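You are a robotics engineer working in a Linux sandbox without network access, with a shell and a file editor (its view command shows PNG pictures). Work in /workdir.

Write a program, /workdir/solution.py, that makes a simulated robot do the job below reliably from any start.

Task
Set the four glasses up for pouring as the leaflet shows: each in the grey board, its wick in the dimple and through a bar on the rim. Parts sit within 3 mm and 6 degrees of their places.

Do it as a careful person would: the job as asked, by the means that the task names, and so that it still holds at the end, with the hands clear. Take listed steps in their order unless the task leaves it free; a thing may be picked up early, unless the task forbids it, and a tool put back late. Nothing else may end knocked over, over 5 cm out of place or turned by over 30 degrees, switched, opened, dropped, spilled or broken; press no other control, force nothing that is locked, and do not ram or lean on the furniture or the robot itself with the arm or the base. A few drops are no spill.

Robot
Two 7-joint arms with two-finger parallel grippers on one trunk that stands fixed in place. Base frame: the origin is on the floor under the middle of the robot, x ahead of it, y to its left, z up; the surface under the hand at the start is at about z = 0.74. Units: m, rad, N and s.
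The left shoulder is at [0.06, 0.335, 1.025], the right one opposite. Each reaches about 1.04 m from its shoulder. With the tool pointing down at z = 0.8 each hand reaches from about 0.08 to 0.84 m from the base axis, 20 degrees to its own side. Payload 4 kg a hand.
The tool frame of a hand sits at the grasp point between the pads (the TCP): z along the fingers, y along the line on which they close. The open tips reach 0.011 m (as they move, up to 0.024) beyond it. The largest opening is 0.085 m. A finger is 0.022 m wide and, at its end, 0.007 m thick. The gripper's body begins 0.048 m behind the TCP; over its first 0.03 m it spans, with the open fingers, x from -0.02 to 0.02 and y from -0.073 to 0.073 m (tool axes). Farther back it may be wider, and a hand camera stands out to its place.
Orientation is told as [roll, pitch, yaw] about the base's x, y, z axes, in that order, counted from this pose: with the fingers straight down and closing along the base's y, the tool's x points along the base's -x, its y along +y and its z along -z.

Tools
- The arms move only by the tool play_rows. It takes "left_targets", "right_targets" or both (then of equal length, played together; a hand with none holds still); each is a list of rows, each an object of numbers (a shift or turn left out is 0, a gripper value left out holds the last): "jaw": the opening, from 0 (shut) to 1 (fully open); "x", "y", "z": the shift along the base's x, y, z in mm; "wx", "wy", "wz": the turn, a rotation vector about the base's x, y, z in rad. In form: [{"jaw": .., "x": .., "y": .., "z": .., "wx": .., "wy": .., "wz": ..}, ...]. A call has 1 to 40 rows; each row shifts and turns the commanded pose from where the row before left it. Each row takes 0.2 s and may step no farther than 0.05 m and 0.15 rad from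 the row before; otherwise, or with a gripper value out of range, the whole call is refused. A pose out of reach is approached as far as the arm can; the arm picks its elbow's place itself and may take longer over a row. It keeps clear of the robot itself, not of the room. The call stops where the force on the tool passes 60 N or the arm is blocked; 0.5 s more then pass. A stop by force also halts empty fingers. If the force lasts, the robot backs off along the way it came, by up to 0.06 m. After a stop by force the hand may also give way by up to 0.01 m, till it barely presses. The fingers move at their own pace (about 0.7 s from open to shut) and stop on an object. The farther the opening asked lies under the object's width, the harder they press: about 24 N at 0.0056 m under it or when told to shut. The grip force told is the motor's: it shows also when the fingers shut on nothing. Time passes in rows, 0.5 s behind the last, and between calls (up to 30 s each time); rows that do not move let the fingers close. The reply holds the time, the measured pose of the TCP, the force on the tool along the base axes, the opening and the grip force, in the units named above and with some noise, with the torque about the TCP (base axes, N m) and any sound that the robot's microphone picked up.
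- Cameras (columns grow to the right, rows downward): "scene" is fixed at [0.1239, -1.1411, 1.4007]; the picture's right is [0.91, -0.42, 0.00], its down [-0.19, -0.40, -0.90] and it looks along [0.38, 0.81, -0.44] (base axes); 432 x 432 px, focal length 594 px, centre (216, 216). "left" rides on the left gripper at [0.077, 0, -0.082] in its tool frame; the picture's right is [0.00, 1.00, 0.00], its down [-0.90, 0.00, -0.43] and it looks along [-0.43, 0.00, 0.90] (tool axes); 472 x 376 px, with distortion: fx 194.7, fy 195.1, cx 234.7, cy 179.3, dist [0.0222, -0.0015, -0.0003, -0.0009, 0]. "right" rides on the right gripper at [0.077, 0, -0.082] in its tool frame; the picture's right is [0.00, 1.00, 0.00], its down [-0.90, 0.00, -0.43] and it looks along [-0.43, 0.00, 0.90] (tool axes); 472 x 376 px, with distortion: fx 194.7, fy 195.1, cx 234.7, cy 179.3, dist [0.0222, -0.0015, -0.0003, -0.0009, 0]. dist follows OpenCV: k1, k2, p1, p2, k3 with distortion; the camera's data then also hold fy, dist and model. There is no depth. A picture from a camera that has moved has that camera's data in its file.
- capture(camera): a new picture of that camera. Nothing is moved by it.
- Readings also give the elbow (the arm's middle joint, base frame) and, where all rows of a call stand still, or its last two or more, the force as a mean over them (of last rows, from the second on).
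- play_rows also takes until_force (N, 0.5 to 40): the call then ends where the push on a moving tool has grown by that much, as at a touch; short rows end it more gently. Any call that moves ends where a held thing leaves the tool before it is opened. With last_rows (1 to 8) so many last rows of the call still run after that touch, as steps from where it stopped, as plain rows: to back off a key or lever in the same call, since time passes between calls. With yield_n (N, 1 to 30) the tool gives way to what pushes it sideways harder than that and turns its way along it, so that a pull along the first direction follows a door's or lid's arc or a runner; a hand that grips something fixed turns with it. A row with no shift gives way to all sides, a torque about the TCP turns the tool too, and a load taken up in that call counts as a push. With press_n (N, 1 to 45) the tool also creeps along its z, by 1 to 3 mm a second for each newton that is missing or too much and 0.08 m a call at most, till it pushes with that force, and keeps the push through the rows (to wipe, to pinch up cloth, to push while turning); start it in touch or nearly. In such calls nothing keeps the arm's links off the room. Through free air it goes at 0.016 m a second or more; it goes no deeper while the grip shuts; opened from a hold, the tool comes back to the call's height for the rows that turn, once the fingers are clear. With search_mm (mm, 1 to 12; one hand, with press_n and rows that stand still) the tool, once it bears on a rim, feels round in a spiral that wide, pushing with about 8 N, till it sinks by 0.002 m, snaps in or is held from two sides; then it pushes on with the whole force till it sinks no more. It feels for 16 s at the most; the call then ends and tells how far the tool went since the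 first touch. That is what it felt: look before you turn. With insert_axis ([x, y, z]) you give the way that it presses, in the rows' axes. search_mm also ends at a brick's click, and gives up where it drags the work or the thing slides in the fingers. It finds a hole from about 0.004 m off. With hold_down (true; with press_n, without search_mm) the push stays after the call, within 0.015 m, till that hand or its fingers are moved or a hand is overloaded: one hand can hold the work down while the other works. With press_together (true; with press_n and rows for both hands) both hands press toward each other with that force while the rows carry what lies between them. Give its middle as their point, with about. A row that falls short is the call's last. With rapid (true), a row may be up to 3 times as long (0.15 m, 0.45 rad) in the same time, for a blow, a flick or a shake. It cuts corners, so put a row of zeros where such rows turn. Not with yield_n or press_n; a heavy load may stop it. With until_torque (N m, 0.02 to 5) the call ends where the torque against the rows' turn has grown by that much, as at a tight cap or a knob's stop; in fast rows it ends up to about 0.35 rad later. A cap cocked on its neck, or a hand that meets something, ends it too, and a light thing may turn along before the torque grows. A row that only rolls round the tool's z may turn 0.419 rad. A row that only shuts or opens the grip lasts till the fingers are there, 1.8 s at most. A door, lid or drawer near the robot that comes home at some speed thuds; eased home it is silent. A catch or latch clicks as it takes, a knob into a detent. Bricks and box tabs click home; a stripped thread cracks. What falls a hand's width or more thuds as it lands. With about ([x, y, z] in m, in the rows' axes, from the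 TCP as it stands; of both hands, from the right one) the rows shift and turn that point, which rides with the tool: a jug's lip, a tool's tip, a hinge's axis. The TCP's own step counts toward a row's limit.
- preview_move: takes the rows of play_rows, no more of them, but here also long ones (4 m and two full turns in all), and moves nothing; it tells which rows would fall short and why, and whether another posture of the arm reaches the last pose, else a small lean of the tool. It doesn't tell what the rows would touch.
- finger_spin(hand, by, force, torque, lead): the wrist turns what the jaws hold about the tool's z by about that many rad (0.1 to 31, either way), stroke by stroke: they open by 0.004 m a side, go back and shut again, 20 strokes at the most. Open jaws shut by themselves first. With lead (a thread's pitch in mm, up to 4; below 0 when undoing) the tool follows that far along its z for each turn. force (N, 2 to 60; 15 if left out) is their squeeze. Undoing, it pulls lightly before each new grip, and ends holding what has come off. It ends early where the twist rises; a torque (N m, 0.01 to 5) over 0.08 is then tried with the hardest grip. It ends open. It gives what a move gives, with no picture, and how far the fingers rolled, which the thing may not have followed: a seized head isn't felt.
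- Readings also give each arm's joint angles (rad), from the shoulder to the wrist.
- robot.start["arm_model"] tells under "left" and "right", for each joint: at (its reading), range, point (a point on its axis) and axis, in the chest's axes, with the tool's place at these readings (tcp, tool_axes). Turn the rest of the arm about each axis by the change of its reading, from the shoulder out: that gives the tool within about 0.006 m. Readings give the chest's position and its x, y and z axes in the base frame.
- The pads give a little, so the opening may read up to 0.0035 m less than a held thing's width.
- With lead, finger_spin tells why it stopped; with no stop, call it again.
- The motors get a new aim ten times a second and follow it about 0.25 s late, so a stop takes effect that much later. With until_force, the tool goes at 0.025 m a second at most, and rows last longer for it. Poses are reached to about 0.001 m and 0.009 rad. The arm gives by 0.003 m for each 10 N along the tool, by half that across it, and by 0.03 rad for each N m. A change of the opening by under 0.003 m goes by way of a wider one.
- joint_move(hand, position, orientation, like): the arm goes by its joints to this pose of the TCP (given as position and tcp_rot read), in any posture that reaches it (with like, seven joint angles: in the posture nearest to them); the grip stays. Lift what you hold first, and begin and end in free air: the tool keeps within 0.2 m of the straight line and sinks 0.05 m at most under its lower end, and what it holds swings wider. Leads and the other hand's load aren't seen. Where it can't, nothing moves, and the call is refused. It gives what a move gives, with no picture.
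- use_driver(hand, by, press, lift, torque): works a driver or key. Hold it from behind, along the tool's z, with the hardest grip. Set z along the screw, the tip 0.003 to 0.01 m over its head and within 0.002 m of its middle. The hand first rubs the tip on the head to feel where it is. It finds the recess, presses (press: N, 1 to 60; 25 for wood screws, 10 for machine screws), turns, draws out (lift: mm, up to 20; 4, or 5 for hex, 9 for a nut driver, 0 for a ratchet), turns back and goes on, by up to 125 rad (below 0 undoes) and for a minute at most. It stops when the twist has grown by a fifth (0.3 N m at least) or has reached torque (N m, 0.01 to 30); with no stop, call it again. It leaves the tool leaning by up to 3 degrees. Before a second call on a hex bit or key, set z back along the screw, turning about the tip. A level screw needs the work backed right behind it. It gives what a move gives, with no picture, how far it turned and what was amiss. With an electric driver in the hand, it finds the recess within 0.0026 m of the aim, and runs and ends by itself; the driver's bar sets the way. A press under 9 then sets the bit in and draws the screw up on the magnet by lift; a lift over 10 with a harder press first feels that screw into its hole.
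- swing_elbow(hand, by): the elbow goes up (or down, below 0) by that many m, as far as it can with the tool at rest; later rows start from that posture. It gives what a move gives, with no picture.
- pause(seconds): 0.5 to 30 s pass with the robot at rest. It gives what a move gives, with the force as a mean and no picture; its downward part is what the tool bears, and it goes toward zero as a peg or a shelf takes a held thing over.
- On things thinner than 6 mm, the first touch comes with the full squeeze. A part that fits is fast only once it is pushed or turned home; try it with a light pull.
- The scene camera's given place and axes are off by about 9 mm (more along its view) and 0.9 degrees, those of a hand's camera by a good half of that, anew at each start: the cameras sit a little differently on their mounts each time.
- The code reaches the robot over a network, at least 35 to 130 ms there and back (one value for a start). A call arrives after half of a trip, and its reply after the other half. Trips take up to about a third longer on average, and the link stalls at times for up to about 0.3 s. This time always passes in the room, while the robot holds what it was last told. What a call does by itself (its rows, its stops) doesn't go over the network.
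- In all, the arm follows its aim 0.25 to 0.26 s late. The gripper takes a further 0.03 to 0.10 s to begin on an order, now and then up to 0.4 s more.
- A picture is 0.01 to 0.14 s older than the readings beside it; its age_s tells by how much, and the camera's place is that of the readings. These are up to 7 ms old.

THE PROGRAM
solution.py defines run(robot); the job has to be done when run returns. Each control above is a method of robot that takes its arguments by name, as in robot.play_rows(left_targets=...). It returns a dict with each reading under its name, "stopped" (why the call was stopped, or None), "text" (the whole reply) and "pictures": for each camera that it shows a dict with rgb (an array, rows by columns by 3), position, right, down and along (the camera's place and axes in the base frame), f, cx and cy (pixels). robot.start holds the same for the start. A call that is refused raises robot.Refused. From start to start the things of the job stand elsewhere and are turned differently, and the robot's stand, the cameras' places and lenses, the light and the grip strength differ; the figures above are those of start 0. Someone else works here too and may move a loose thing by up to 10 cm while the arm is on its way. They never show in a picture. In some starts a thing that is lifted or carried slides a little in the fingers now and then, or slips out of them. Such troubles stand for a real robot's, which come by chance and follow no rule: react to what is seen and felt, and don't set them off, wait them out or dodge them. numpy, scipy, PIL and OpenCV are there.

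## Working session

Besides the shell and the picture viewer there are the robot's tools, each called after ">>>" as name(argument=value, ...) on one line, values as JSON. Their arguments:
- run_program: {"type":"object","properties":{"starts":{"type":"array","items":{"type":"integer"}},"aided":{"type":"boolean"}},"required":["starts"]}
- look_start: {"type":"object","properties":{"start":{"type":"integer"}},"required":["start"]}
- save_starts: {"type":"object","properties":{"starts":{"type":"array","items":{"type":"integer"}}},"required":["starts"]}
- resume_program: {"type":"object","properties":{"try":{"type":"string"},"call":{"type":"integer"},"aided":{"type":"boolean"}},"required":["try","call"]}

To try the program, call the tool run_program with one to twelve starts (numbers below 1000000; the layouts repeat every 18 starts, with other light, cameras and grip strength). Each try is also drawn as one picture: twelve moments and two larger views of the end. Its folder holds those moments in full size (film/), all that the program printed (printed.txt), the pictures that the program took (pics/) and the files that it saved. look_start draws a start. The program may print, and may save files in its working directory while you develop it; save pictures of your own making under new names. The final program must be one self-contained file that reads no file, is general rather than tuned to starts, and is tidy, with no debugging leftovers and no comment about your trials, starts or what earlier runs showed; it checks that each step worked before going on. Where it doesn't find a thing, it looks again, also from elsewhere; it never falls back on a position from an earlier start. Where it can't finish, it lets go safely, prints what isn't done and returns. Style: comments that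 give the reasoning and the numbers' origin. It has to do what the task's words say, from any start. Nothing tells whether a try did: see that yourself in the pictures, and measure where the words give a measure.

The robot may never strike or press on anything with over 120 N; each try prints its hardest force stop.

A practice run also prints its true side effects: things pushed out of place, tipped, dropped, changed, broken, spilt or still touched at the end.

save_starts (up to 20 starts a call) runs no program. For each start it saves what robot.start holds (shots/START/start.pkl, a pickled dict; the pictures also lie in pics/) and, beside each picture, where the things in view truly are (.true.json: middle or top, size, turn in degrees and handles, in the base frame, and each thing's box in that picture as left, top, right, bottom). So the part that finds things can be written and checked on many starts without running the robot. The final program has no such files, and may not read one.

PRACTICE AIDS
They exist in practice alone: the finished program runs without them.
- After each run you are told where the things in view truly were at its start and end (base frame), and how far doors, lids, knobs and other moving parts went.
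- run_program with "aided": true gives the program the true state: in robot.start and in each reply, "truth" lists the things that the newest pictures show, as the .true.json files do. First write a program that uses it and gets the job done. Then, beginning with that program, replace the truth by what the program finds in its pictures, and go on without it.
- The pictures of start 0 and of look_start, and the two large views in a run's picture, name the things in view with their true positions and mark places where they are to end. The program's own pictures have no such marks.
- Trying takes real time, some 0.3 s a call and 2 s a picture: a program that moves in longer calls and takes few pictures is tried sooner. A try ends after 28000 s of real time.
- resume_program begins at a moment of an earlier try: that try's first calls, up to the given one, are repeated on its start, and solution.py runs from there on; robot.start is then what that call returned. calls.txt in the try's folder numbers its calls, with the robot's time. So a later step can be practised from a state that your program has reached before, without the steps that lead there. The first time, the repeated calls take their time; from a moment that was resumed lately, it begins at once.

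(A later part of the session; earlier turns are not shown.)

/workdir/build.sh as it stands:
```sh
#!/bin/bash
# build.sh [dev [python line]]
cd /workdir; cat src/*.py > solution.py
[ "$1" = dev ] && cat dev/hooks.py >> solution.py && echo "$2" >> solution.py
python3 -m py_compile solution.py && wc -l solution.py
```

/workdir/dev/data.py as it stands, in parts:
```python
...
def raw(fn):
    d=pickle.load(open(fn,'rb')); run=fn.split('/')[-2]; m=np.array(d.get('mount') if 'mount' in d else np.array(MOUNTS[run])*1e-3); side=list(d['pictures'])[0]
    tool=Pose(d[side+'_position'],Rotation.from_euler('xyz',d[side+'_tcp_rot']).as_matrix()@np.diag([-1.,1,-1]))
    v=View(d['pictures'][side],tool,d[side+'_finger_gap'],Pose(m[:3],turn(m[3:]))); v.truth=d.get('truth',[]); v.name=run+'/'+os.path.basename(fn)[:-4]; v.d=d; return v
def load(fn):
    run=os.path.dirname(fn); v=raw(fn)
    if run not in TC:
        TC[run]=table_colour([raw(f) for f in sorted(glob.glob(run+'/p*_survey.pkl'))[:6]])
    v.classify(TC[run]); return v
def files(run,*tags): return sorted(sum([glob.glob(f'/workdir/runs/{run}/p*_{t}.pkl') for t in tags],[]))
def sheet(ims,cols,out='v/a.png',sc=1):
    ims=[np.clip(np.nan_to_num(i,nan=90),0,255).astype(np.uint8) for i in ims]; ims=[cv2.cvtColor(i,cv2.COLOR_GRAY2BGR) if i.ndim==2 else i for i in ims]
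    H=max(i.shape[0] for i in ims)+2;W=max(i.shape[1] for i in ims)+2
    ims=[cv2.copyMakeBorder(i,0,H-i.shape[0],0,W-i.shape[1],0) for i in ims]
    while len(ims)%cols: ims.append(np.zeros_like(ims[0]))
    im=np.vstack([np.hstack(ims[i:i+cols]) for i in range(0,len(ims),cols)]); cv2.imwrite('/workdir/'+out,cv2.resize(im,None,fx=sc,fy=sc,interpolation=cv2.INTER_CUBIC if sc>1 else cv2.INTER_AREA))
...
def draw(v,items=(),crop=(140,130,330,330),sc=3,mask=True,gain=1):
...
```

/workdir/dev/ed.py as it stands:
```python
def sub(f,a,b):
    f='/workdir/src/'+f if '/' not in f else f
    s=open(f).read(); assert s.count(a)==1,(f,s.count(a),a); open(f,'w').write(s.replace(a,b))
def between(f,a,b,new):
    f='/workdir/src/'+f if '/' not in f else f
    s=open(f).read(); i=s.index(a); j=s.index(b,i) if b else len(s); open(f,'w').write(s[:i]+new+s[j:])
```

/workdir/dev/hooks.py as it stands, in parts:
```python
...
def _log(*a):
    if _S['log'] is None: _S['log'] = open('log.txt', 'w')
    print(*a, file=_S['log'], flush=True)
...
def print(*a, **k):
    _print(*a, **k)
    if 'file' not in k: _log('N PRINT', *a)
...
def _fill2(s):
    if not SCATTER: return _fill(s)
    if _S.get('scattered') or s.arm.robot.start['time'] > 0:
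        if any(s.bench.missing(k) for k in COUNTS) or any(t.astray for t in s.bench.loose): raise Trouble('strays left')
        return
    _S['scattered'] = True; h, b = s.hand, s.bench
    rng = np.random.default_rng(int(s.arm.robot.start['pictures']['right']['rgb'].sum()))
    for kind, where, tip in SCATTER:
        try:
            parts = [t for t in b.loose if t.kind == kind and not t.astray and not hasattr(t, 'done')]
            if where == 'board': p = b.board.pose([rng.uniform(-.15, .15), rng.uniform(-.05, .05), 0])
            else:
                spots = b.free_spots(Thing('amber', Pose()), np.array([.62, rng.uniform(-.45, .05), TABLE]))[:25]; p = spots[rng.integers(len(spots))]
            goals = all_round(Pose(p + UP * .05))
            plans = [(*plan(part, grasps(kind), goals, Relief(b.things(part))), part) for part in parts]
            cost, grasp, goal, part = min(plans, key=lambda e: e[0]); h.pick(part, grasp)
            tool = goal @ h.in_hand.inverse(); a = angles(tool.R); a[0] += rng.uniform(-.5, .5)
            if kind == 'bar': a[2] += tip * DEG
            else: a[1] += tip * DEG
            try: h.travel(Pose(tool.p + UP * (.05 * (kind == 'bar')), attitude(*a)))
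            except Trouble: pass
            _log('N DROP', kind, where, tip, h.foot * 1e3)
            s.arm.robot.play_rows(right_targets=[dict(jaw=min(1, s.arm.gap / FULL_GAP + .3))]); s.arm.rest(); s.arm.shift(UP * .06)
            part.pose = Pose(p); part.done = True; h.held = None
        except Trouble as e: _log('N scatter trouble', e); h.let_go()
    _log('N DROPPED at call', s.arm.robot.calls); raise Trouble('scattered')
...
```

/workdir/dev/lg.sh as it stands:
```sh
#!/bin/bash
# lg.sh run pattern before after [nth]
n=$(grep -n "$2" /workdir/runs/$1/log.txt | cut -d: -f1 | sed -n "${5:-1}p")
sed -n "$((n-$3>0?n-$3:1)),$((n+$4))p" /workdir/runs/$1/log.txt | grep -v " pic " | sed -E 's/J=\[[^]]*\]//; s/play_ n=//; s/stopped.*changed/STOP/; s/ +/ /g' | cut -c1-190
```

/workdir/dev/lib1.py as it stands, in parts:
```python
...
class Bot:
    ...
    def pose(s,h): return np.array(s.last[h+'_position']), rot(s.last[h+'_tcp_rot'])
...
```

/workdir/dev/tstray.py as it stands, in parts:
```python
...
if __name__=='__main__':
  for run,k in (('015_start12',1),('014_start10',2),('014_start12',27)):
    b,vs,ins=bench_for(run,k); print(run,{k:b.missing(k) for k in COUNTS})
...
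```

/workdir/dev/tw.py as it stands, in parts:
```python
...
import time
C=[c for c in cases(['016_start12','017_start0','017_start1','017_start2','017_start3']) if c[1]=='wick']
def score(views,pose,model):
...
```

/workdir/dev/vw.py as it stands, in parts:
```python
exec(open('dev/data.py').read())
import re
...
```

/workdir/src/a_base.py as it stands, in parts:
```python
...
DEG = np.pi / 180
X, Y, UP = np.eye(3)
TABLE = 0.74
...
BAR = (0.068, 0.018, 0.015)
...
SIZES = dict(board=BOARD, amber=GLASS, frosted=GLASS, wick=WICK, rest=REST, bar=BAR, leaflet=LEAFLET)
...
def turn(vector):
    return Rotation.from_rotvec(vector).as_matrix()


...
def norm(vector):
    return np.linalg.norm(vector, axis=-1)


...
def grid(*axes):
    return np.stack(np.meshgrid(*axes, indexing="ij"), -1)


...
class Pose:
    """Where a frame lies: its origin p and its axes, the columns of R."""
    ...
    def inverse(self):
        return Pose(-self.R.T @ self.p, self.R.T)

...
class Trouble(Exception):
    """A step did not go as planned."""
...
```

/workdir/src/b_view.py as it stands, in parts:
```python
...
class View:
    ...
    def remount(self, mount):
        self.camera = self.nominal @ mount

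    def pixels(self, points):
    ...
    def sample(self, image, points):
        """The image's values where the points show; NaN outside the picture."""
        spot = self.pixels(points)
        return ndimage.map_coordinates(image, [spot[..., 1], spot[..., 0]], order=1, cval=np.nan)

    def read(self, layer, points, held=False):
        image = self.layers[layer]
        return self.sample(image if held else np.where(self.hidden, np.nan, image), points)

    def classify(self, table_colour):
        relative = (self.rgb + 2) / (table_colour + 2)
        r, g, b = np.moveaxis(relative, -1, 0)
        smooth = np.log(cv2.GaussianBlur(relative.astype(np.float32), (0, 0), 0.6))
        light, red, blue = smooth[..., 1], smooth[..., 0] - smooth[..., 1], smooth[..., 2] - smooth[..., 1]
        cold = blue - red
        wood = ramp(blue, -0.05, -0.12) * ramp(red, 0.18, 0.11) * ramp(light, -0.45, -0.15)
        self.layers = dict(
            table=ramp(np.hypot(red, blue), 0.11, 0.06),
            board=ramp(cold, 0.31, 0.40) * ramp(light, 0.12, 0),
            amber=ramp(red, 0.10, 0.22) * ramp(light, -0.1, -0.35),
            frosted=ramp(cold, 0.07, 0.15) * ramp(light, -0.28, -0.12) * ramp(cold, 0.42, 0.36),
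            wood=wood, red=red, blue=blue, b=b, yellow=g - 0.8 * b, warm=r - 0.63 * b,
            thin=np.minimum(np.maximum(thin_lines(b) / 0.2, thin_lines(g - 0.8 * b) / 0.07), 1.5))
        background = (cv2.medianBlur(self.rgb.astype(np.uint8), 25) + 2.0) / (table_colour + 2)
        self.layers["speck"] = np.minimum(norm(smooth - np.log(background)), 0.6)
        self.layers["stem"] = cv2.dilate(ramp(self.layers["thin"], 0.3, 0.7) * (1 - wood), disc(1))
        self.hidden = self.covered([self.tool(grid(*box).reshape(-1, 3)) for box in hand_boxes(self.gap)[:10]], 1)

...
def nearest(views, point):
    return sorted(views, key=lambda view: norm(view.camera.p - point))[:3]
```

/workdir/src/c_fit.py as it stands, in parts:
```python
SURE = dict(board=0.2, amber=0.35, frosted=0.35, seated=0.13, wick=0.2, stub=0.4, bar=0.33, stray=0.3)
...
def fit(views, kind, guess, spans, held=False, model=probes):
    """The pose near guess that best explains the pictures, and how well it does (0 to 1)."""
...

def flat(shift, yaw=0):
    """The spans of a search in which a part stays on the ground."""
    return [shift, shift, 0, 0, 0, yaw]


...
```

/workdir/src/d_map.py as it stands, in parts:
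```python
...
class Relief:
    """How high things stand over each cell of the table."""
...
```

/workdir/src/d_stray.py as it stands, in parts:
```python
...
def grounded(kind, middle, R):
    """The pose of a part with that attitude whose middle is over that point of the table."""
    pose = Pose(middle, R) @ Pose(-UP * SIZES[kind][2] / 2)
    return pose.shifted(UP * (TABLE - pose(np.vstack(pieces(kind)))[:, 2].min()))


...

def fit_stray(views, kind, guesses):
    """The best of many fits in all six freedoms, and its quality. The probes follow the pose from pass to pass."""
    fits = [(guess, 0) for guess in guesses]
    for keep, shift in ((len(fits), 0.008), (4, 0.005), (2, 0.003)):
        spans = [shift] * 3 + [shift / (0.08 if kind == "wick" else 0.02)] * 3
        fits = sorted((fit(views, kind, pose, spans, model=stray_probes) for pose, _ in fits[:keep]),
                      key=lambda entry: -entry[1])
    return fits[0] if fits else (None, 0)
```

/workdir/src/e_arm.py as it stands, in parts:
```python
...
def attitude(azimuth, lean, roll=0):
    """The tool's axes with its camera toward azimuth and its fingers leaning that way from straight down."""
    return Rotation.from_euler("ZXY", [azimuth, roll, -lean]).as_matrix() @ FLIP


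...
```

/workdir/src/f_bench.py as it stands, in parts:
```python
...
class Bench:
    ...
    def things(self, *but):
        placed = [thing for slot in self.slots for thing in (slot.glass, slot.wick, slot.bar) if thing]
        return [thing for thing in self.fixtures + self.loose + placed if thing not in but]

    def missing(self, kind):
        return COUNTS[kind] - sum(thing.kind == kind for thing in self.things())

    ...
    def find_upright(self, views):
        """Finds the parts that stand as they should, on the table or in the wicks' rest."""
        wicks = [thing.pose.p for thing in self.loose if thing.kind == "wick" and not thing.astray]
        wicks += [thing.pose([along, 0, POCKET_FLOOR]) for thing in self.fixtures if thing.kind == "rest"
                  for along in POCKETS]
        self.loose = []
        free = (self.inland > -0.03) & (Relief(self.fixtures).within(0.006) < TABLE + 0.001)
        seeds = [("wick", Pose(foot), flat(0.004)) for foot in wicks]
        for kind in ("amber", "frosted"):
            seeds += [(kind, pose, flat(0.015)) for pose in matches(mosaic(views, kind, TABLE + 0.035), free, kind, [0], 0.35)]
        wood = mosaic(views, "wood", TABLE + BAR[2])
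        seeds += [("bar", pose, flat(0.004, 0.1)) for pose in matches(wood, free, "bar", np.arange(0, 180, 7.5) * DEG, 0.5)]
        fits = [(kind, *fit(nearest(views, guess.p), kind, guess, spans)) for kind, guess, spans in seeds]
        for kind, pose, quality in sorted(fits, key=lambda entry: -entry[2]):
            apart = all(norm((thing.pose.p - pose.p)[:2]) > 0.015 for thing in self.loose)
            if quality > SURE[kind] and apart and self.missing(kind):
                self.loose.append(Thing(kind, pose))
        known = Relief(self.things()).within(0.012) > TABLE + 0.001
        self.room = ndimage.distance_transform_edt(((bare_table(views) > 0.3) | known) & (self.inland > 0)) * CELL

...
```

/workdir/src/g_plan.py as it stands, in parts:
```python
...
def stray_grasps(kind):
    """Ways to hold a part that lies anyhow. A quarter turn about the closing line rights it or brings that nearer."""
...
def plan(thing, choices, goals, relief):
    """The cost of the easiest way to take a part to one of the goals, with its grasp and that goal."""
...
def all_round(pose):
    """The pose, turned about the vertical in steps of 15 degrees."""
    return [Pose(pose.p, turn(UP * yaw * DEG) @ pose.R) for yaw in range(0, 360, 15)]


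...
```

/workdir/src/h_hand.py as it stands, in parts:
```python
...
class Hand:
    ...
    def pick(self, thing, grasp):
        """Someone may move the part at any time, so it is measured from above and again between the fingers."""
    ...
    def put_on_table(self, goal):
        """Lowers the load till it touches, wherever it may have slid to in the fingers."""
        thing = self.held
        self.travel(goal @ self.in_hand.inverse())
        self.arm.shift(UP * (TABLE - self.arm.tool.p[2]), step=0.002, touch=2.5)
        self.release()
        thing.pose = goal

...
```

>>> run_program(starts=[4,5,7], aided=true)

```text
start 4: the program ran to its end; ended at 422 s after 226 calls; force stops 0; side effects: vo bar on the floor; picture: runs/018_start4/film.png
truly, at the start (base frame, m): amber glass middle [0.501, -0.011, 0.769], turned 166.0 degrees; tabbed wick middle [0.499, -0.086, 0.795], turned -87.0 degrees; wick bar middle [0.439, -0.15, 0.747], turned -78.0 degrees; frosted glass middle [0.637, 0.049, 0.769], turned -3.0 degrees; tabbed wick middle [0.501, -0.128, 0.795], turned -87.0 degrees; wick bar middle [0.734, -0.508, 0.747], turned -23.0 degrees; frosted glass middle [0.454, 0.123, 0.769], turned -136.0 degrees; tabbed wick middle [0.503, -0.17, 0.795], turned -87.0 degrees; wick bar middle [0.603, -0.402, 0.747], turned -21.0 degrees; amber glass middle [0.832, 0.045, 0.769], turned 137.0 degrees; tabbed wick middle [0.505, -0.212, 0.795], turned -87.0 degrees; wick bar middle [0.687, -0.416, 0.747], turned 77.0 degrees; wick rest middle [0.502, -0.149, 0.746], turned -87.0 degrees; pouring board middle [0.63, -0.17, 0.752], turned -90.0 degrees; gift tray middle [0.602, 0.375, 0.755], turned -90.0 degrees; leaflet middle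 [0.848, -0.223, 0.873], turned -95.0 degrees
truly, at the end (base frame, m): amber glass middle [0.521, -0.271, 0.769], turned -167.0 degrees; tabbed wick middle [0.499, -0.086, 0.795], turned -87.0 degrees; wick bar middle [0.22, -0.159, 0.007], turned 78.0 degrees; frosted glass middle [0.547, -0.413, 0.769], turned 32.0 degrees; tabbed wick middle [0.501, -0.128, 0.795], turned -87.0 degrees; wick bar middle [0.734, -0.508, 0.747], turned -23.0 degrees; frosted glass middle [0.454, 0.123, 0.769], turned -136.0 degrees; tabbed wick middle [0.503, -0.17, 0.795], turned -87.0 degrees; wick bar middle [0.603, -0.402, 0.747], turned -21.0 degrees; amber glass middle [0.832, 0.045, 0.769], turned 137.0 degrees; tabbed wick middle [0.505, -0.212, 0.795], turned -87.0 degrees; wick bar middle [0.687, -0.416, 0.747], turned 77.0 degrees; wick rest middle [0.502, -0.149, 0.746], turned -87.0 degrees; pouring board middle [0.63, -0.17, 0.752], turned -90.0 degrees; gift tray middle [0.602, 0.375, 0.755], turned -90.0 degrees; leaflet middle [0.848, -0.223, 0.873], turned -95.0 degrees
Setback: scattered
Setback: strays left
Setback: strays left
Setback: strays left
Not done: socket 1 from the left lacks its glass, wick, bar; socket 2 from the left lacks its glass, wick, bar; socket 3 from the left lacks its glass, wick, bar; socket 4 from the left lacks its glass, wick, bar

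start 5: the program ran to its end; ended at 286 s after 145 calls; force stops 0; side effects: none; picture: runs/018_start5/film.png
truly, at the start (base frame, m): amber glass middle [0.478, -0.006, 0.769], turned -94.0 degrees; tabbed wick middle [0.46, -0.115, 0.795], turned -74.0 degrees; wick bar middle [0.688, -0.406, 0.747], turned 11.0 degrees; frosted glass middle [0.482, 0.197, 0.769], turned 164.0 degrees; tabbed wick middle [0.471, -0.155, 0.795], turned -74.0 degrees; wick bar middle [0.541, -0.471, 0.747], turned -65.0 degrees; frosted glass middle [0.605, 0.12, 0.769], turned 35.0 degrees; tabbed wick middle [0.483, -0.195, 0.795], turned -74.0 degrees; wick bar middle [0.504, -0.335, 0.747], turned 138.0 degrees; amber glass middle [0.689, 0.146, 0.769], turned 12.0 degrees; tabbed wick middle [0.495, -0.236, 0.795], turned -74.0 degrees; wick bar middle [0.623, -0.349, 0.747], turned -96.0 degrees; wick rest middle [0.477, -0.175, 0.746], turned -74.0 degrees; pouring board middle [0.63, -0.12, 0.752], turned -90.0 degrees; gift tray middle [0.602, 0.425, 0.755], turned -90.0 degrees
truly, at the end (base frame, m): amber glass middle [0.798, -0.352, 0.769], turned -112.0 degrees; tabbed wick middle [0.46, -0.115, 0.795], turned -74.0 degrees; wick bar middle [0.869, -0.318, 0.747], turned -89.0 degrees; frosted glass middle [0.504, 0.03, 0.769], turned 113.0 degrees; tabbed wick middle [0.471, -0.155, 0.795], turned -74.0 degrees; wick bar middle [0.541, -0.471, 0.747], turned -65.0 degrees; frosted glass middle [0.605, 0.12, 0.769], turned 35.0 degrees; tabbed wick middle [0.483, -0.195, 0.795], turned -74.0 degrees; wick bar middle [0.504, -0.335, 0.747], turned 138.0 degrees; amber glass middle [0.689, 0.146, 0.769], turned 12.0 degrees;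 tabbed wick middle [0.495, -0.236, 0.795], turned -74.0 degrees; wick bar middle [0.739, -0.479, 0.747], turned -160.0 degrees; wick rest middle [0.477, -0.175, 0.746], turned -74.0 degrees; pouring board middle [0.63, -0.12, 0.752], turned -90.0 degrees; gift tray middle [0.602, 0.425, 0.755], turned -90.0 degrees
Setback: scattered
Not done: socket 1 from the left lacks its glass, wick, bar; socket 2 from the left lacks its glass, wick, bar; socket 3 from the left lacks its glass, wick, bar; socket 4 from the left lacks its glass, wick, bar

start 7: the program ran to its end; ended at 267 s after 146 calls; force stops 0; side effects: none; picture: runs/018_start7/film.png
truly, at the start (base frame, m): amber glass middle [0.547, 0.066, 0.769], turned -150.0 degrees; tabbed wick middle [0.554, -0.142, 0.795], turned -104.0 degrees; wick bar middle [0.649, -0.373, 0.747], turned 79.0 degrees; frosted glass middle [0.659, 0.182, 0.769], turned -65.0 degrees; tabbed wick middle [0.544, -0.183, 0.795], turned -104.0 degrees; wick bar middle [0.526, -0.384, 0.747], turned -2.0 degrees; frosted glass middle [0.57, 0.197, 0.769], turned 179.0 degrees; tabbed wick middle [0.534, -0.224, 0.795], turned -104.0 degrees; wick bar middle [0.831, -0.357, 0.747], turned -17.0 degrees; amber glass middle [0.695, 0.097, 0.769], turned -125.0 degrees; tabbed wick middle [0.524, -0.265, 0.795], turned -104.0 degrees; wick bar middle [0.576, -0.462, 0.747], turned 19.0 degrees; wick rest middle [0.539, -0.204, 0.746], turned -104.0 degrees; gift tray middle [0.652, 0.425, 0.755], turned -90.0 degrees; pouring board middle [0.68, -0.12, 0.752], turned -90.0 degrees
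truly, at the end (base frame, m): amber glass middle [0.605, -0.06, 0.769], turned -178.0 degrees; tabbed wick middle [0.554, -0.142, 0.795], turned -104.0 degrees; wick bar middle [0.649, -0.373, 0.747], turned 79.0 degrees; frosted glass middle [0.659, 0.182, 0.769], turned -65.0 degrees; tabbed wick middle [0.544, -0.183, 0.795], turned -104.0 degrees; wick bar middle [0.561, 0.008, 0.749], turned 31.0 degrees; frosted glass middle [0.867, -0.267, 0.769], turned -165.0 degrees; tabbed wick middle [0.534, -0.224, 0.795], turned -104.0 degrees; wick bar middle [0.831, -0.357, 0.747], turned -17.0 degrees; amber glass middle [0.695, 0.097, 0.769], turned -125.0 degrees; tabbed wick middle [0.524, -0.265, 0.795], turned -104.0 degrees; wick bar middle [0.531, -0.354, 0.749], turned -24.0 degrees; wick rest middle [0.539, -0.204, 0.746], turned -104.0 degrees; pouring board middle [0.68, -0.12, 0.752], turned -90.0 degrees; gift tray middle [0.652, 0.425, 0.755], turned -90.0 degrees
Setback: scattered
Not done: socket 1 from the left lacks its glass, wick, bar; socket 2 from the left lacks its glass, wick, bar; socket 3 from the left lacks its glass, wick, bar; socket 4 from the left lacks its glass, wick, bar
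```

```bash
cd /workdir; for s in 4 5 7; do echo == $s; grep -n "^N" runs/018_start$s/log.txt | grep "stray\|hunch\|DROP \|PRINT\|put\|plan\|trouble" | cut -c1-140 | sed 's/  */ /g; s/:N / /' | head -14; done; dev/lg.sh 018_start4 "DROP amber" 3 3;  dev/lg.sh 018_start4 "DROP bar" 12 4; grep "find_upright bar" runs/018_start7/log.txt | tail -4
```

```text
== 4
49 plan amber [502.1 -11.1 740. ] [-30. 15. 0.] 0.05
64 DROP amber table 50 [ 567.9 -275.7 844.9]
67 plan frosted [636.2 48.2 740. ] [ 0. 15. 0.] 0.05
81 DROP frosted table 50 [ 522.7 -415.3 809.6]
84 plan bar [ 439.3 -150.5 740. ] [12.4 15. 0. ] 0.068
87 scatter trouble the arm fell short of its goal
88 plan bar [ 439.3 -150.5 740. ] [12.4 15. 0. ] 0.068
103 DROP bar table -29 [471.4 -10.2 842.7]
107 PRINT Setback: scattered
165 hunches bar 0 
166 PRINT Setback: strays left
224 hunches bar 0 
225 PRINT Setback: strays left
284 hunches bar 0 
== 5
48 plan amber [478.9 -6.2 740. ] [ 0. 15. 0.] 0.05
60 DROP amber table 50 [ 790.2 -348. 808.7]
63 plan frosted [481.1 198.3 740. ] [ 0. 15. 0.] 0.05
79 DROP frosted table 50 [499.6 30.9 809.1]
82 plan bar [ 688.3 -405.4 740. ] [12.3 25. 0. ] 0.018
94 DROP bar table 29 [ 856. -324.2 843.5]
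97 plan bar [ 623.1 -349. 740. ] [83. 15. 0.] 0.018
109 DROP bar table -29 [ 753.1 -451.1 844.3]
113 PRINT Setback: scattered
173 PRINT Not done: socket 1 from the left lacks its glass, wick, bar; socket 2 from the left lacks its glass, wick, bar; socket 3 from th
== 7
48 plan amber [548. 65.6 740. ] [ 0. 15. 0.] 0.05
60 DROP amber table 50 [571.5 -61.9 809.2]
63 plan frosted [569.2 197. 740. ] [ 0. 15. 0.] 0.05
80 DROP frosted table 50 [ 860.9 -260.5 807.5]
83 plan bar [ 526.7 -383.7 740. ] [-1.3 15. 0. ] 0.018
95 DROP bar table 29 [568.4 86.4 844.8]
98 plan bar [ 576.1 -461.5 740. ] [17.8 15. 0. ] 0.018
110 DROP bar table -29 [ 545.3 -373.4 843.4]
114 PRINT Setback: scattered
171 PRINT Not done: socket 1 from the left lacks its glass, wick, bar; socket 2 from the left lacks its glass, wick, bar; socket 3 from th
 #52 4 t=98.8 [499.6 -10. 811.2] [-30. 15. -0.2] gap=49.9 F=[0.3, 0.1, -0.7] cmd [ 0. 0. 25.] HELD amber [-0.6 0.2 -0.4] tilt 0
 #53 30 t=104.8 [ 534.1 -269.9 878.7] [-10.1 58.2 -0.2] gap=49.9 F=[-0.4, 0.7, -1.1] cmd [ 14.1 -302. 25.6] HELD amber [ 0.3 0.4 -0.3] tilt 43
 #54 2 t=105.6 [ 534.7 -269.7 877.4] [-10.1 58.2 -0.2] gap=49.9 F=[0.7, 0.7, -0.6] cmd [-20.4 -42.1 -41.9] HELD amber [-0.3 0.2 0. ] tilt 43
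N DROP amber table 50 [ 567.9 -275.7 844.9]
 #55 1 t=106.8 [ 534.8 -269.6 877.5] [-10.1 58.3 -0.2] gap=75.2 F=[0.2, 0.1, 0.1] cmd [0 0 0] HELD amber [-27.4 2.1 -97.1] tilt 1
 #57 2 t=109.0 [ 534.7 -269.2 938.3] [-10.1 58.3 -0.2] gap=75.2 F=[0.5, 0.9, 0.8] cmd [ 0. 0. 60.] HELD amber [ -27.3 0.7 -157.9] tilt 0
N plan frosted [636.2 48.2 740. ] [ 0. 15. 0.] 0.05
N refind bar [ 439.1 -150.5 740. ] tilt 0 d=0.2 q=0.65 err [ 0.1 -0.5 0.5] ttilt 0 dyaw -0.3
 #80 1 t=150.6 [ 439.7 -150.7 822.1] [11.7 15.1 -0.1] gap=84.3 F=[-0.1, 0.7, -0.3] cmd [ 0.3 -0.9 0. ] 
 #81 2 t=153.5 [ 439.4 -150.7 765.5] [11.9 15. -0.1] gap=84.3 F=[0.2, -1.0, -0.5] cmd [ -0.2 0.3 -57.5] 
N refind bar [ 439.5 -150.5 740. ] tilt 0 d=0.4 q=0.56 err [ 0.5 -0.5 0.5] ttilt 0 dyaw -0.1
 #84 3 t=156.1 [ 440.6 -150.5 762.6] [11.9 15.1 -0.1] gap=84.3 F=[0.4, 0.3, -0.4] cmd [ 0.5 0.4 -2.8] 
 #85 3 t=157.3 [ 440.6 -150.5 762.8] [11.9 15.1 -0.1] gap=84.3 F=[-0.2, 0.1, 1.2] cmd [-0.4 0.1 -0. ] 
 #86 3 t=158.6 [ 439.9 -150.5 762.7] [11.9 15.1 -0.1] gap=84.3 F=[-0.1, -0.6, -0.2] cmd [-0.4 0.1 -0.1] 
 #87 1 t=160.1 [ 439.6 -150.1 762.8] [11.9 14.9 0.3] gap=67.7 F=[-0.4, -0.1, 0.3] cmd [0 0 0] 
 #88 4 t=161.6 [ 440.1 -149.6 787.7] [11.9 15. 0.3] gap=67.7 F=[1.0, -0.2, 0.1] cmd [ 0. 0. 25.] HELD bar [-1. -0.4 0.6] tilt 0
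 #89 14 t=165.1 [467.9 0.4 862.6] [ 19.5 14.7 -29.2] gap=67.7 F=[0.2, 0.4, -0.6] cmd [ 28. 149.6 75.1] HELD bar [-1.2 -0.3 -0.2] tilt 30
N DROP bar table -29 [471.4 -10.2 842.7]
 #90 1 t=166.1 [468.1 0.2 862.9] [ 20. 14.8 -29.1] gap=85.3 F=[0.2, -0.3, -0.1] cmd [0 0 0] HELD bar [ 132.5 -395.1 -102.5] tilt 0
 #92 2 t=168.4 [468.3 0.6 924. ] [ 20. 14.8 -29.1] gap=85.3 F=[0.7, -0.5, 0.2] cmd [ 0. 0. 60.] HELD bar [ 132.3 -395.5 -163.6] tilt 0
N DROPPED at call 92
N PRINT Setback: scattered
N find_upright bar [ 830.3 -356.2  740. ] tilt 0 d=0.4 q=0.68 err [-0.7  0.8  0.5] ttilt 0 dyaw 0.6
N find_upright bar [ 649.2 -372.8  740. ] tilt 0 d=1.5 q=0.68 err [0.2 0.2 0.5] ttilt 0 dyaw 0.6
N find_upright bar [560.   10.2 740. ] tilt 0 d=0.2 q=0.59 err [-1.   2.2 -1.5] ttilt 90 dyaw -0.6
N find_upright bar [ 532.5 -351.6  740. ] tilt 0 d=1.6 q=0.59 err [ 1.5  2.4 -1.5] ttilt 90 dyaw -0.1
```

```bash
cd /workdir; export OMP_NUM_THREADS=1; cat > /tmp/t.py <<'E'
exec(open('dev/data.py').read())
ims=[]
for run,k in (('018_start7',1),('014_start10',2),('018_start5',1),('017_start2',0)):
    vs=[load(f) for f in files(run,'survey')[6*k:6*k+6]]
    T={tuple(t['centre']):t for v in vs for t in v.truth if t['name']=='wick bar'}
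    print(run,[(t['centre'],t['tilt']) for t in T.values()])
    for t in list(T.values())[:4]:
        for v in nearest(vs,np.array(t['centre'])):
            u=np.clip(v.pixels(np.array(t['centre'])).astype(int),25,[445,350]); im=draw(v,crop=(u[0]-25,u[1]-25,u[0]+25,u[1]+25),sc=3,mask=False); cv2.putText(im,str(t['tilt']),(3,140),0,.5,(255,255,255)); ims.append(im)
sheet(ims,12)
E
python3 /tmp/t.py
```

```text
018_start7 [([0.649, -0.373, 0.747], 0), ([0.561, 0.008, 0.749], 90), ([0.831, -0.357, 0.747], 0), ([0.531, -0.354, 0.749], 90)]
014_start10 [([0.621, -0.415, 0.747], 0), ([0.642, -0.067, 0.749], 90), ([0.712, -0.511, 0.747], 0), ([0.833, -0.37, 0.747], 0)]
018_start5 [([0.869, -0.318, 0.747], 0), ([0.541, -0.471, 0.747], 0), ([0.504, -0.335, 0.747], 0), ([0.739, -0.479, 0.747], 180)]
017_start2 [([0.629, -0.546, 0.747], 0), ([0.72, -0.487, 0.747], 0), ([0.53, -0.336, 0.747], 0), ([0.601, -0.47, 0.747], 0)]
```

View /workdir/v/a.png

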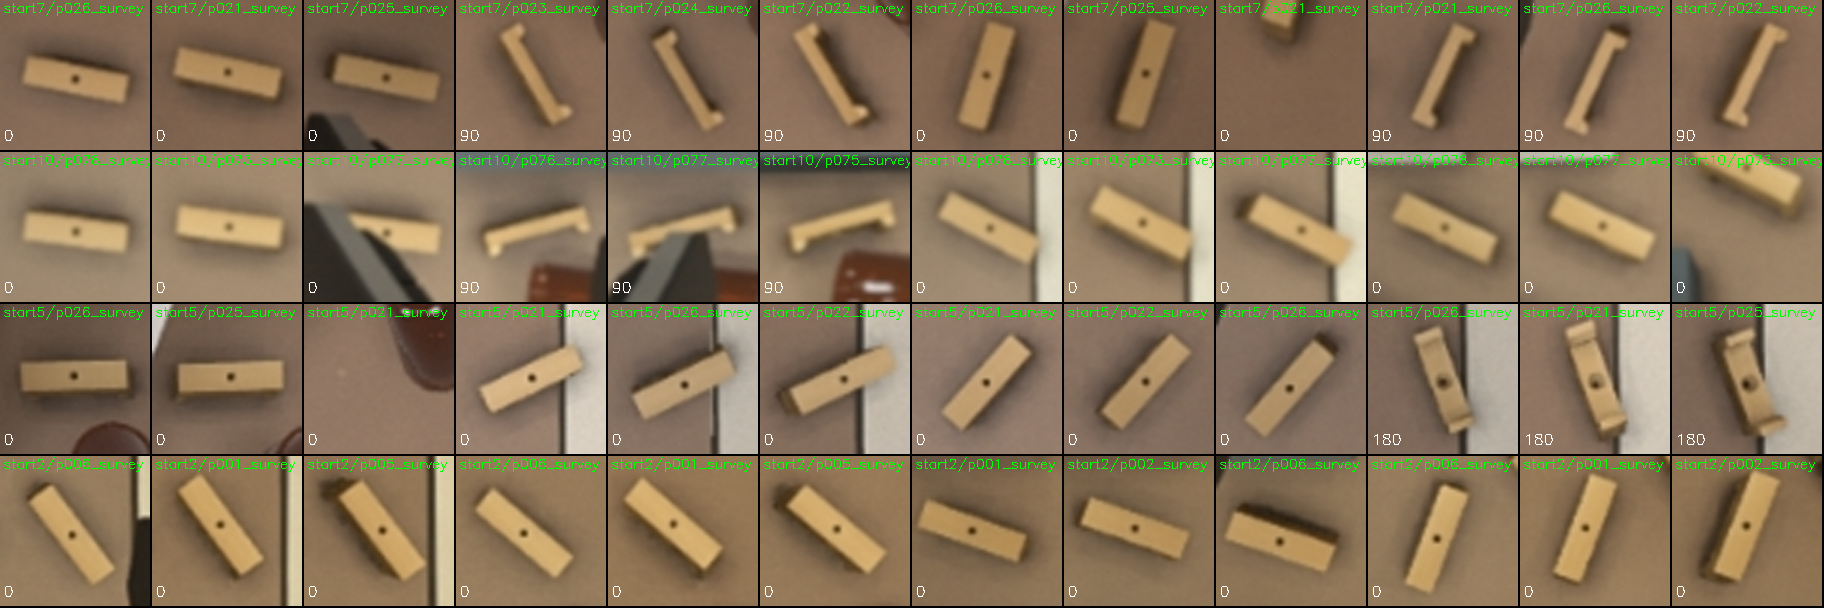

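```bash
cd /workdir; export OMP_NUM_THREADS=1; cat > /tmp/t.py <<'E'
exec(open('dev/data.py').read())
import warnings; warnings.simplefilter('ignore')
def uneven(views,pose):
    pts=grid(np.linspace(-.03,.03,31),np.linspace(-.005,.005,6),[BAR[2]]).reshape(-1,3); pts=pts[norm(pts[:,:2])>.0045]
    out=[]
    for v in views:
        a=v.sample(np.where(v.hidden,np.nan,np.log(v.rgb[...,0]+2)),pose(pts))
        if np.isnan(a).any(): out.append(np.nan); continue
        out.append(np.std(a))
    return np.array(out)
R=[]
for run,ks in [(os.path.basename(d),[0]) for d in sorted(glob.glob('runs/009*')+glob.glob('runs/017*'))]+[('018_start7',[1]),('014_start10',[2,3,4]),('018_start5',[1]),('018_start4',[1])]:
  for k in ks:
    vs=[load(f) for f in files(run,'survey')[6*k:6*k+6]]
    m=raw(files(run,'refind')[0]).d['mount']
    for v in vs: v.remount(Pose(m[:3],turn(m[3:])))
    T={tuple(t['centre']):t for v in vs for t in v.truth if t['name']=='wick bar' and t['centre'][2]<.751}
    s=''
    for t in T.values():
        g=Pose([*t['centre'][:2],TABLE],turn(UP*t['yaw']*DEG)); n=nearest(vs,g.p); p,q=fit(n,'bar',g,flat(.004,.1)); u=uneven(n,p); s+=f" {t['tilt']}:{np.round(u*1000)}"
    print(run,k,s.replace('.',''))
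E
python3 /tmp/t.py
```

```text
009_start10 0  0:[492  17  nan] 0:[15 18 19] 0:[18 14 11] 0:[28 23 nan]
009_start12 0  0:[15 13 25] 0:[11 12 nan] 0:[13 34 12] 0:[40 24 23]
009_start14 0  0:[18 20 18] 0:[16 14 14] 0:[21 17 nan] 0:[28 26 28]
009_start17 0  0:[12 13 17] 0:[12  8 10] 0:[14 13 28] 0:[22 21 16]
009_start24 0  0:[15 16 16] 0:[17 14 nan] 0:[14 13 nan] 0:[16 16 22]
009_start3 0  0:[28 13 10] 0:[4 1 9] 0:[13 13 25] 0:[16 19 19]
009_start5 0  0:[16 17 25] 0:[11 12 13] 0:[23 17 14] 0:[18 21 nan]
009_start7 0  0:[15 16 nan] 0:[17 15 21] 0:[15 15 nan] 0:[19 21 16]
009_start8 0  0:[13 16 nan] 0:[14 12 18] 0:[17 14 12] 0:[17 20 nan]
009_start9 0  0:[11 13 16] 0:[17 12 15] 0:[11 14 18] 0:[31 19 19]
017_start0 0  0:[12 11 10] 0:[ 7 10  8] 0:[10 11 10] 0:[16 13 nan]
017_start1 0  0:[14 19 14] 0:[11 10 11] 0:[14 16 nan] 0:[21 nan 29]
017_start2 0  0:[11 12 14] 0:[10  9 11] 0:[16 19 nan] 0:[20 16 19]
017_start3 0  0:[27 12 11] 0:[5 4 9] 0:[14 13 24] 0:[19 18 19]
018_start7 1  0:[18 17 18] 90:[128 180 246] 0:[20 16 nan] 90:[207 192 141]
014_start10 2  0:[17 16 nan] 90:[125  nan 205] 0:[13 14 13] 0:[26 21 nan]
014_start10 3  0:[13 16 13] 90:[ nan 223  nan] 0:[19 13 13] 0:[27 22 24]
014_start10 4  0:[16 16 14] 90:[129 144 225] 0:[14 15 14] 0:[26 20 nan]
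018_start5 1  0:[49 35 nan] 0:[12 14 12] 0:[21 27 13] 180:[ 79 125 151]
018_start4 1  180:[nan nan nan] 0:[14 13 16] 0:[12 34 nan] 0:[23 21 27]
```

```bash
cd /workdir; python3 - <<'E'
exec(open('dev/ed.py').read())
sub('b_view.py','wood=wood, red=red,','wood=wood, light=light, red=red,')
sub('c_fit.py','def flat(shift','''def shows_top(views, pose):
    """A bar's top is evenly lit, to 3 %, but for its hole. Its side and underside vary by 8 % and more."""
    points = grid(np.linspace(-0.03, 0.03, 31), np.linspace(-0.005, 0.005, 6), [BAR[2]]).reshape(-1, 3)
    points = pose(points[norm(points[:, :2]) > 0.0045])
    return any(view.read("light", points).std() < 0.055 for view in views)


def flat(shift''')
sub('f_bench.py','''            if quality > SURE[kind] and apart and self.missing(kind):
''','''            upright = kind != "bar" or shows_top(views, pose)
            if quality > SURE[kind] and apart and upright and self.missing(kind):
''')
between('d_stray.py','def fit_stray','    for keep, shift','''def fit_stray(views, kind, guesses):
    """The best of many fits in all six freedoms, and its quality. The probes follow the pose from pass to pass."""
    # A hunch only tells where the long axis lies, not which way up the part is.
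    half = Pose(UP * SIZES[kind][2] / 2)
    twins = [half @ Pose(R=turn(X * tip * DEG)) @ half.inverse() for tip in range(0, 360, 90 if kind == "bar" else 180)]
    fits = [(guess @ twin, 0) for guess in guesses for twin in twins][:16]
''')
s=open('dev/hooks.py').read()
s=s.replace("""            goals = all_round(Pose(p + UP * .05))
""","""            if where == 'lay':
                goals = [grounded(kind, p, turn(UP * rng.uniform(0, 7)) @ turn(Y * np.pi / 2) @ turn(UP * sp)) for _ in range(3) for sp in np.arange(12) * np.pi / 6]
                plans = [(*plan(part, [g for g in stray_grasps(kind)], goals, Relief(b.things(part))), part) for part in parts]
                cost, grasp, goal, part = min(plans, key=lambda e: e[0])
                if not grasp: raise Trouble('no lay plan')
                h.pick(part, grasp); h.put_on_table(goal); part.done = True; _log('N DROP lay', kind, goal.R[:, 2] * 10); continue
            goals = all_round(Pose(p + UP * .05))
""")
s=s.replace("Pose(tool.p + UP * (.05 * (kind == 'bar')), attitude(*a))","Pose(tool.p, attitude(*a))")
open('dev/hooks.py','w').write(s)
E
grep "DROPPED" runs/018_start{5,7}/log.txt; ./build.sh dev "SCATTER = [('amber','lay',0),('frosted','lay',0),('amber','board',0),('frosted','board',0)]; ROUNDS = 4"
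```

```text
runs/018_start5/log.txt:N DROPPED at call 99
runs/018_start7/log.txt:N DROPPED at call 101
1497 solution.py
```

>>> resume_program(try="runs/018_start7", call=99, aided=true)

```text
start 7: the program ran to its end; ended at 439 s after 133 calls; force stops 0; side effects: none; picture: runs/019_start7/film.png
truly, at the start (base frame, m): amber glass middle [0.547, 0.066, 0.769], turned -150.0 degrees; tabbed wick middle [0.554, -0.142, 0.795], turned -104.0 degrees; wick bar middle [0.649, -0.373, 0.747], turned 79.0 degrees; frosted glass middle [0.659, 0.182, 0.769], turned -65.0 degrees; tabbed wick middle [0.544, -0.183, 0.795], turned -104.0 degrees; wick bar middle [0.526, -0.384, 0.747], turned -2.0 degrees; frosted glass middle [0.57, 0.197, 0.769], turned 179.0 degrees; tabbed wick middle [0.534, -0.224, 0.795], turned -104.0 degrees; wick bar middle [0.831, -0.357, 0.747], turned -17.0 degrees; amber glass middle [0.695, 0.097, 0.769], turned -125.0 degrees; tabbed wick middle [0.524, -0.265, 0.795], turned -104.0 degrees; wick bar middle [0.576, -0.462, 0.747], turned 19.0 degrees; wick rest middle [0.539, -0.204, 0.746], turned -104.0 degrees; gift tray middle [0.652, 0.425, 0.755], turned -90.0 degrees; pouring board middle [0.68, -0.12, 0.752], turned -90.0 degrees
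truly, at the end (base frame, m): amber glass middle [0.605, -0.06, 0.769], turned -178.0 degrees; tabbed wick middle [0.554, -0.142, 0.795], turned -104.0 degrees; wick bar middle [0.649, -0.373, 0.747], turned 79.0 degrees; frosted glass middle [0.659, 0.182, 0.769], turned -65.0 degrees; tabbed wick middle [0.544, -0.183, 0.795], turned -104.0 degrees; wick bar middle [0.541, 0.096, 0.747], turned 60.0 degrees; frosted glass middle [0.867, -0.267, 0.769], turned -165.0 degrees; tabbed wick middle [0.534, -0.224, 0.795], turned -104.0 degrees; wick bar middle [0.831, -0.357, 0.747], turned -17.0 degrees; amber glass middle [0.695, 0.097, 0.769], turned -125.0 degrees; tabbed wick middle [0.524, -0.265, 0.795], turned -104.0 degrees; wick bar middle [0.733, -0.383, 0.747], turned -90.0 degrees; wick rest middle [0.539, -0.204, 0.746], turned -104.0 degrees; pouring board middle [0.68, -0.12, 0.752], turned -90.0 degrees; gift tray middle [0.652, 0.425, 0.755], turned -90.0 degrees
solution.py:949: UserWarning: Gimbal lock detected. Setting third angle to zero since it is not possible to uniquely determine all angles.
  options = [(strain(thing.pose @ grasp.tool, grasp.opening, relief), grasp) for grasp in choices]
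Not done: socket 1 from the left lacks its glass, wick, bar; socket 2 from the left lacks its glass, wick, bar; socket 3 from the left lacks its glass, wick, bar; socket 4 from the left lacks its glass, wick, bar
```

```bash
cd /workdir; cat > dev/st.sh <<'E'
#!/bin/bash
for r in "$@"; do echo "== $r"; grep -n "^N" /workdir/runs/$r/log.txt | grep "stray\|hunch\|DROP\|PRINT\|put\|plan\|trouble" | grep -v "Not done" | cut -c1-150 | sed 's/  */ /g; s/:N / /; s/\[ /[/g'; done
E
chmod +x dev/st.sh; dev/st.sh 019_start7; dev/lg.sh 019_start7 "N plan" 0 45 | cut -c1-150
```

```text
== 019_start7
66 hunches bar 16 [560.1 10. 756. ]
75 hunches bar 16 [560.3 9.2 754.7]
76 stray bar [561.9 7.9 749. ] tilt 88->90 z [-5. 9. 0.] q=0.59 err [0.9 -0.1 0. ] ttilt 90
77 hunches bar 16 [532.8 -351.8 754.4]
86 hunches bar 16 [532.2 -353.5 752.1]
87 stray bar [531.8 -353.3 748.9] tilt 104->104 z [4. 9. -2.] q=0.52 err [0.8 0.7 -0.1] ttilt 90
88 plan bar [565.8 1.5 749. ] [-58.6 60. 0. ] 0.068
99 put bar [540. 96. 740.] tilt 0 [-30. -30. 0.]
104 plan bar [528.8 -359.9 750.7] [65.5 -13.9 1.5] 0.068
115 put bar [738.5 -387.7 749. ] tilt 90 [150. -0. -0.]
120 plan bar [738.5 -387.7 749. ] [150. -45. -0.] 0.068
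132 put bar [732. -384. 740.] tilt 0 [-0. 45. 0.]
N plan bar [565.8 1.5 749. ] [-58.6 60. 0. ] 0.068
 #88 35 t=349.4 [552.8 21.1 818.3] [-58.7 60.2 -0.1] gap=85.4 F=[1.0, -0.2, 1.2] cmd [ 75.6 493.3 -70.3] 
N refind bar [566.1 0.9 749. ] tilt 90 d=0.7 q=0.57 err [ 1.4 -0.6 0. ] ttilt 90 dyaw -1.3
 #91 1 t=351.4 [554.7 21.3 818.7] [-60.4 60.2 0. ] gap=85.4 F=[0.0, -0.4, 1.0] cmd [1.6 0.2 0. ] 
 #92 2 t=354.3 [554.3 21.6 759.6] [-60.4 60.2 -0.1] gap=85.4 F=[0.0, 0.2, 0.4] cmd [ -0.4 0.3 -58.3] 
N refind bar [564.9 1.1 749. ] tilt 90 d=1.2 q=0.60 err [ 0.1 -0.4 0. ] ttilt 90 dyaw -0.7
 #95 3 t=356.7 [552.9 21.4 758.9] [-60.3 60.1 0. ] gap=85.4 F=[-0.6, 0.4, -0.6] cmd [-1.4 -0.2 -1.6] 
 #96 1 t=358.3 [552.2 21.4 758.6] [-60.5 59.5 0.1] gap=68.0 F=[-1.2, -0.5, 0.1] cmd [0 0 0] 
 #97 4 t=360.0 [552.8 21.5 783.8] [-60.5 59.5 0.1] gap=68.0 F=[0.1, 0.3, -0.1] cmd [ 0. 0. 25.] HELD bar [ 0.1 -0.2 0.7] tilt 90
N put bar [540. 96. 740.] tilt 0 [-30. -30. 0.]
 #98 21 t=364.9 [548.9 91.5 794.1] [-30.1 -29.8 0.1] gap=68.0 F=[0.4, 0.3, 0.0] cmd [-4.7 69.8 10.6] HELD bar [ 0.2 -0.2 0.4] tilt 1
 #99 28 t=369.0 [549.5 91.8 764.3] [-30.1 -29.7 0. ] gap=68.0 F=[-0.2, -1.0, 0.5] stopped in row 18 (right hand): the force on the tool change cmd [ 0
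 #100 1 t=369.9 [548.9 91.1 764.5] [-30.1 -29.7 0. ] gap=76.1 F=[1.4, 0.0, -0.3] cmd [0 0 0] HELD bar [ 0.2 0.2 -1. ] tilt 0
 #101 2 t=370.9 [548.8 92.1 819. ] [-30.2 -29.6 0. ] gap=76.1 F=[-0.5, -0.1, 0.1] cmd [ 0. 0. 55.] 
N plan bar [ 528.8 -359.9 750.7] [ 65.5 -13.9 1.5] 0.068
 #102 31 t=378.2 [ 533.7 -349.4 827.9] [ 65.8 -13.8 1.6] gap=84.9 F=[0.0, -0.3, 0.1] cmd [ -14.7 -441.5 8.2] 
N refind bar [ 528.9 -359.6 750.7] tilt 104 d=0.3 q=0.50 err [ 1. 1. -0.1] ttilt 90 dyaw -1.8
 #105 1 t=380.1 [ 534.5 -348.8 828.3] [ 64.2 -13.9 1.6] gap=84.9 F=[-0.3, 0.0, 0.6] cmd [0.5 0.3 0. ] 
 #106 2 t=383.0 [ 533.8 -349.2 768.3] [ 64.2 -13.9 1.6] gap=84.9 F=[0.4, 0.3, -0.1] cmd [ -0.1 -0.4 -59.1] 
N refind bar [ 528.5 -359.9 750.7] tilt 104 d=0.4 q=0.54 err [ 0.6 0.7 -0.1] ttilt 90 dyaw -1.5
 #109 3 t=385.6 [ 534.2 -349.5 767.5] [ 64.3 -13.9 1.6] gap=84.9 F=[-0.1, -0.2, -0.7] cmd [-0.1 -0.1 -0.8] 
 #110 1 t=387.2 [ 534.1 -349.5 767.5] [ 64.2 -13.9 1.6] gap=68.6 F=[0.6, 0.4, -0.2] cmd [0 0 0] 
 #111 4 t=388.8 [ 534.2 -348.8 793.2] [ 64.3 -13.9 1.6] gap=68.6 F=[1.1, -0.2, -0.3] cmd [ 0. 0. 25.] HELD bar [-0.8 -1.4 0.4] tilt 90
N put bar [ 738.5 -387.7 749. ] tilt 90 [150. -0. -0.]
 #112 19 t=393.4 [ 731.3 -386.7 796.8] [149.8 0.3 -0.1] gap=68.6 F=[1.2, 0.1, -0.8] cmd [197.9 -35.3 4.9] HELD bar [ 0.9 -0.4 0.3] tilt 76
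 #113 29 t=397.2 [ 732. -386.2 770.9] [149.8 0.2 -0.1] gap=68.6 F=[0.1, -0.1, -0.7] stopped in row 16 (right hand): the force on the tool change cmd [
 #114 1 t=398.2 [ 731.9 -386.2 770.8] [149.8 0.2 -0.1] gap=75.9 F=[0.0, -0.5, -0.1] cmd [0 0 0] HELD bar [ 0.2 0.1 -2.7] tilt 90
 #115 2 t=399.1 [ 731.3 -385.5 826.5] [149.8 0.1 -0.1] gap=75.9 F=[0.6, -0.3, 0.8] cmd [ 0. 0. 55.] 
N plan bar [ 738.5 -387.7 749. ] [150. -45. -0.] 0.068
 #116 9 t=402.4 [ 720.8 -377.5 822.1] [150. -44.9 0.1] gap=85.1 F=[0.1, -0.2, -0.7] cmd [-10.8 8.1 -4.2] 
N refind bar [ 738.4 -389.4 749. ] tilt 90 d=1.6 q=0.59 err [-0.1 0.4 0. ] ttilt 90 dyaw -1.1
 #119 1 t=404.4 [ 721.1 -378.9 822.6] [149.9 -45. 0.1] gap=85.1 F=[0.4, 0.7, -0.3] cmd [-0.4 -1.5 0. ] 
 #120 2 t=407.3 [ 720.2 -379.4 763.5] [150.2 -45. -0.1] gap=85.1 F=[-0.1, 0.2, 0.1] cmd [ -0.7 -0.1 -58.3] 
N refind bar [ 738.3 -389.7 749. ] tilt 90 d=0.3 q=0.65 err [-0.1 0.3 0. ] ttilt 90 dyaw -3.1
 #123 3 t=409.6 [ 719.2 -378.9 762.6] [150.2 -45. -0.1] gap=85.1 F=[-0.1, 0.6, -0.1] cmd [ 0.3 0.4 -0.8] 
 #124 3 t=410.8 [ 721.1 -378.6 762. ] [150.2 -45. -0.1] gap=85.1 F=[-0.6, -0.5, 0.3] cmd [ 0.7 0.1 -0.2] 
 #125 1 t=412.5 [ 720.5 -378.6 762.3] [150.3 -45. -0.1] gap=68.0 F=[-0.5, -0.9, -0.2] cmd [0 0 0] 
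 #126 4 t=414.0 [ 719.9 -378.9 787.3] [150.2 -45. -0.1] gap=68.0 F=[0.0, 1.0, 0.7] cmd [ 0. 0. 25.] HELD bar [ 0.5 -0.4 -0. ] tilt 90
N put bar [ 732. -384. 740.] tilt 0 [-0. 45. 0.]
 #127 40 t=422.7 [ 720.5 -383. 792. ] [ 3.9 42.7 -0.1] gap=68.0 F=[0.0, -0.4, -0.5] cmd [-1.2 -5. 4.6] HELD bar [-0.2 0.2 -0.1] tilt 2
```

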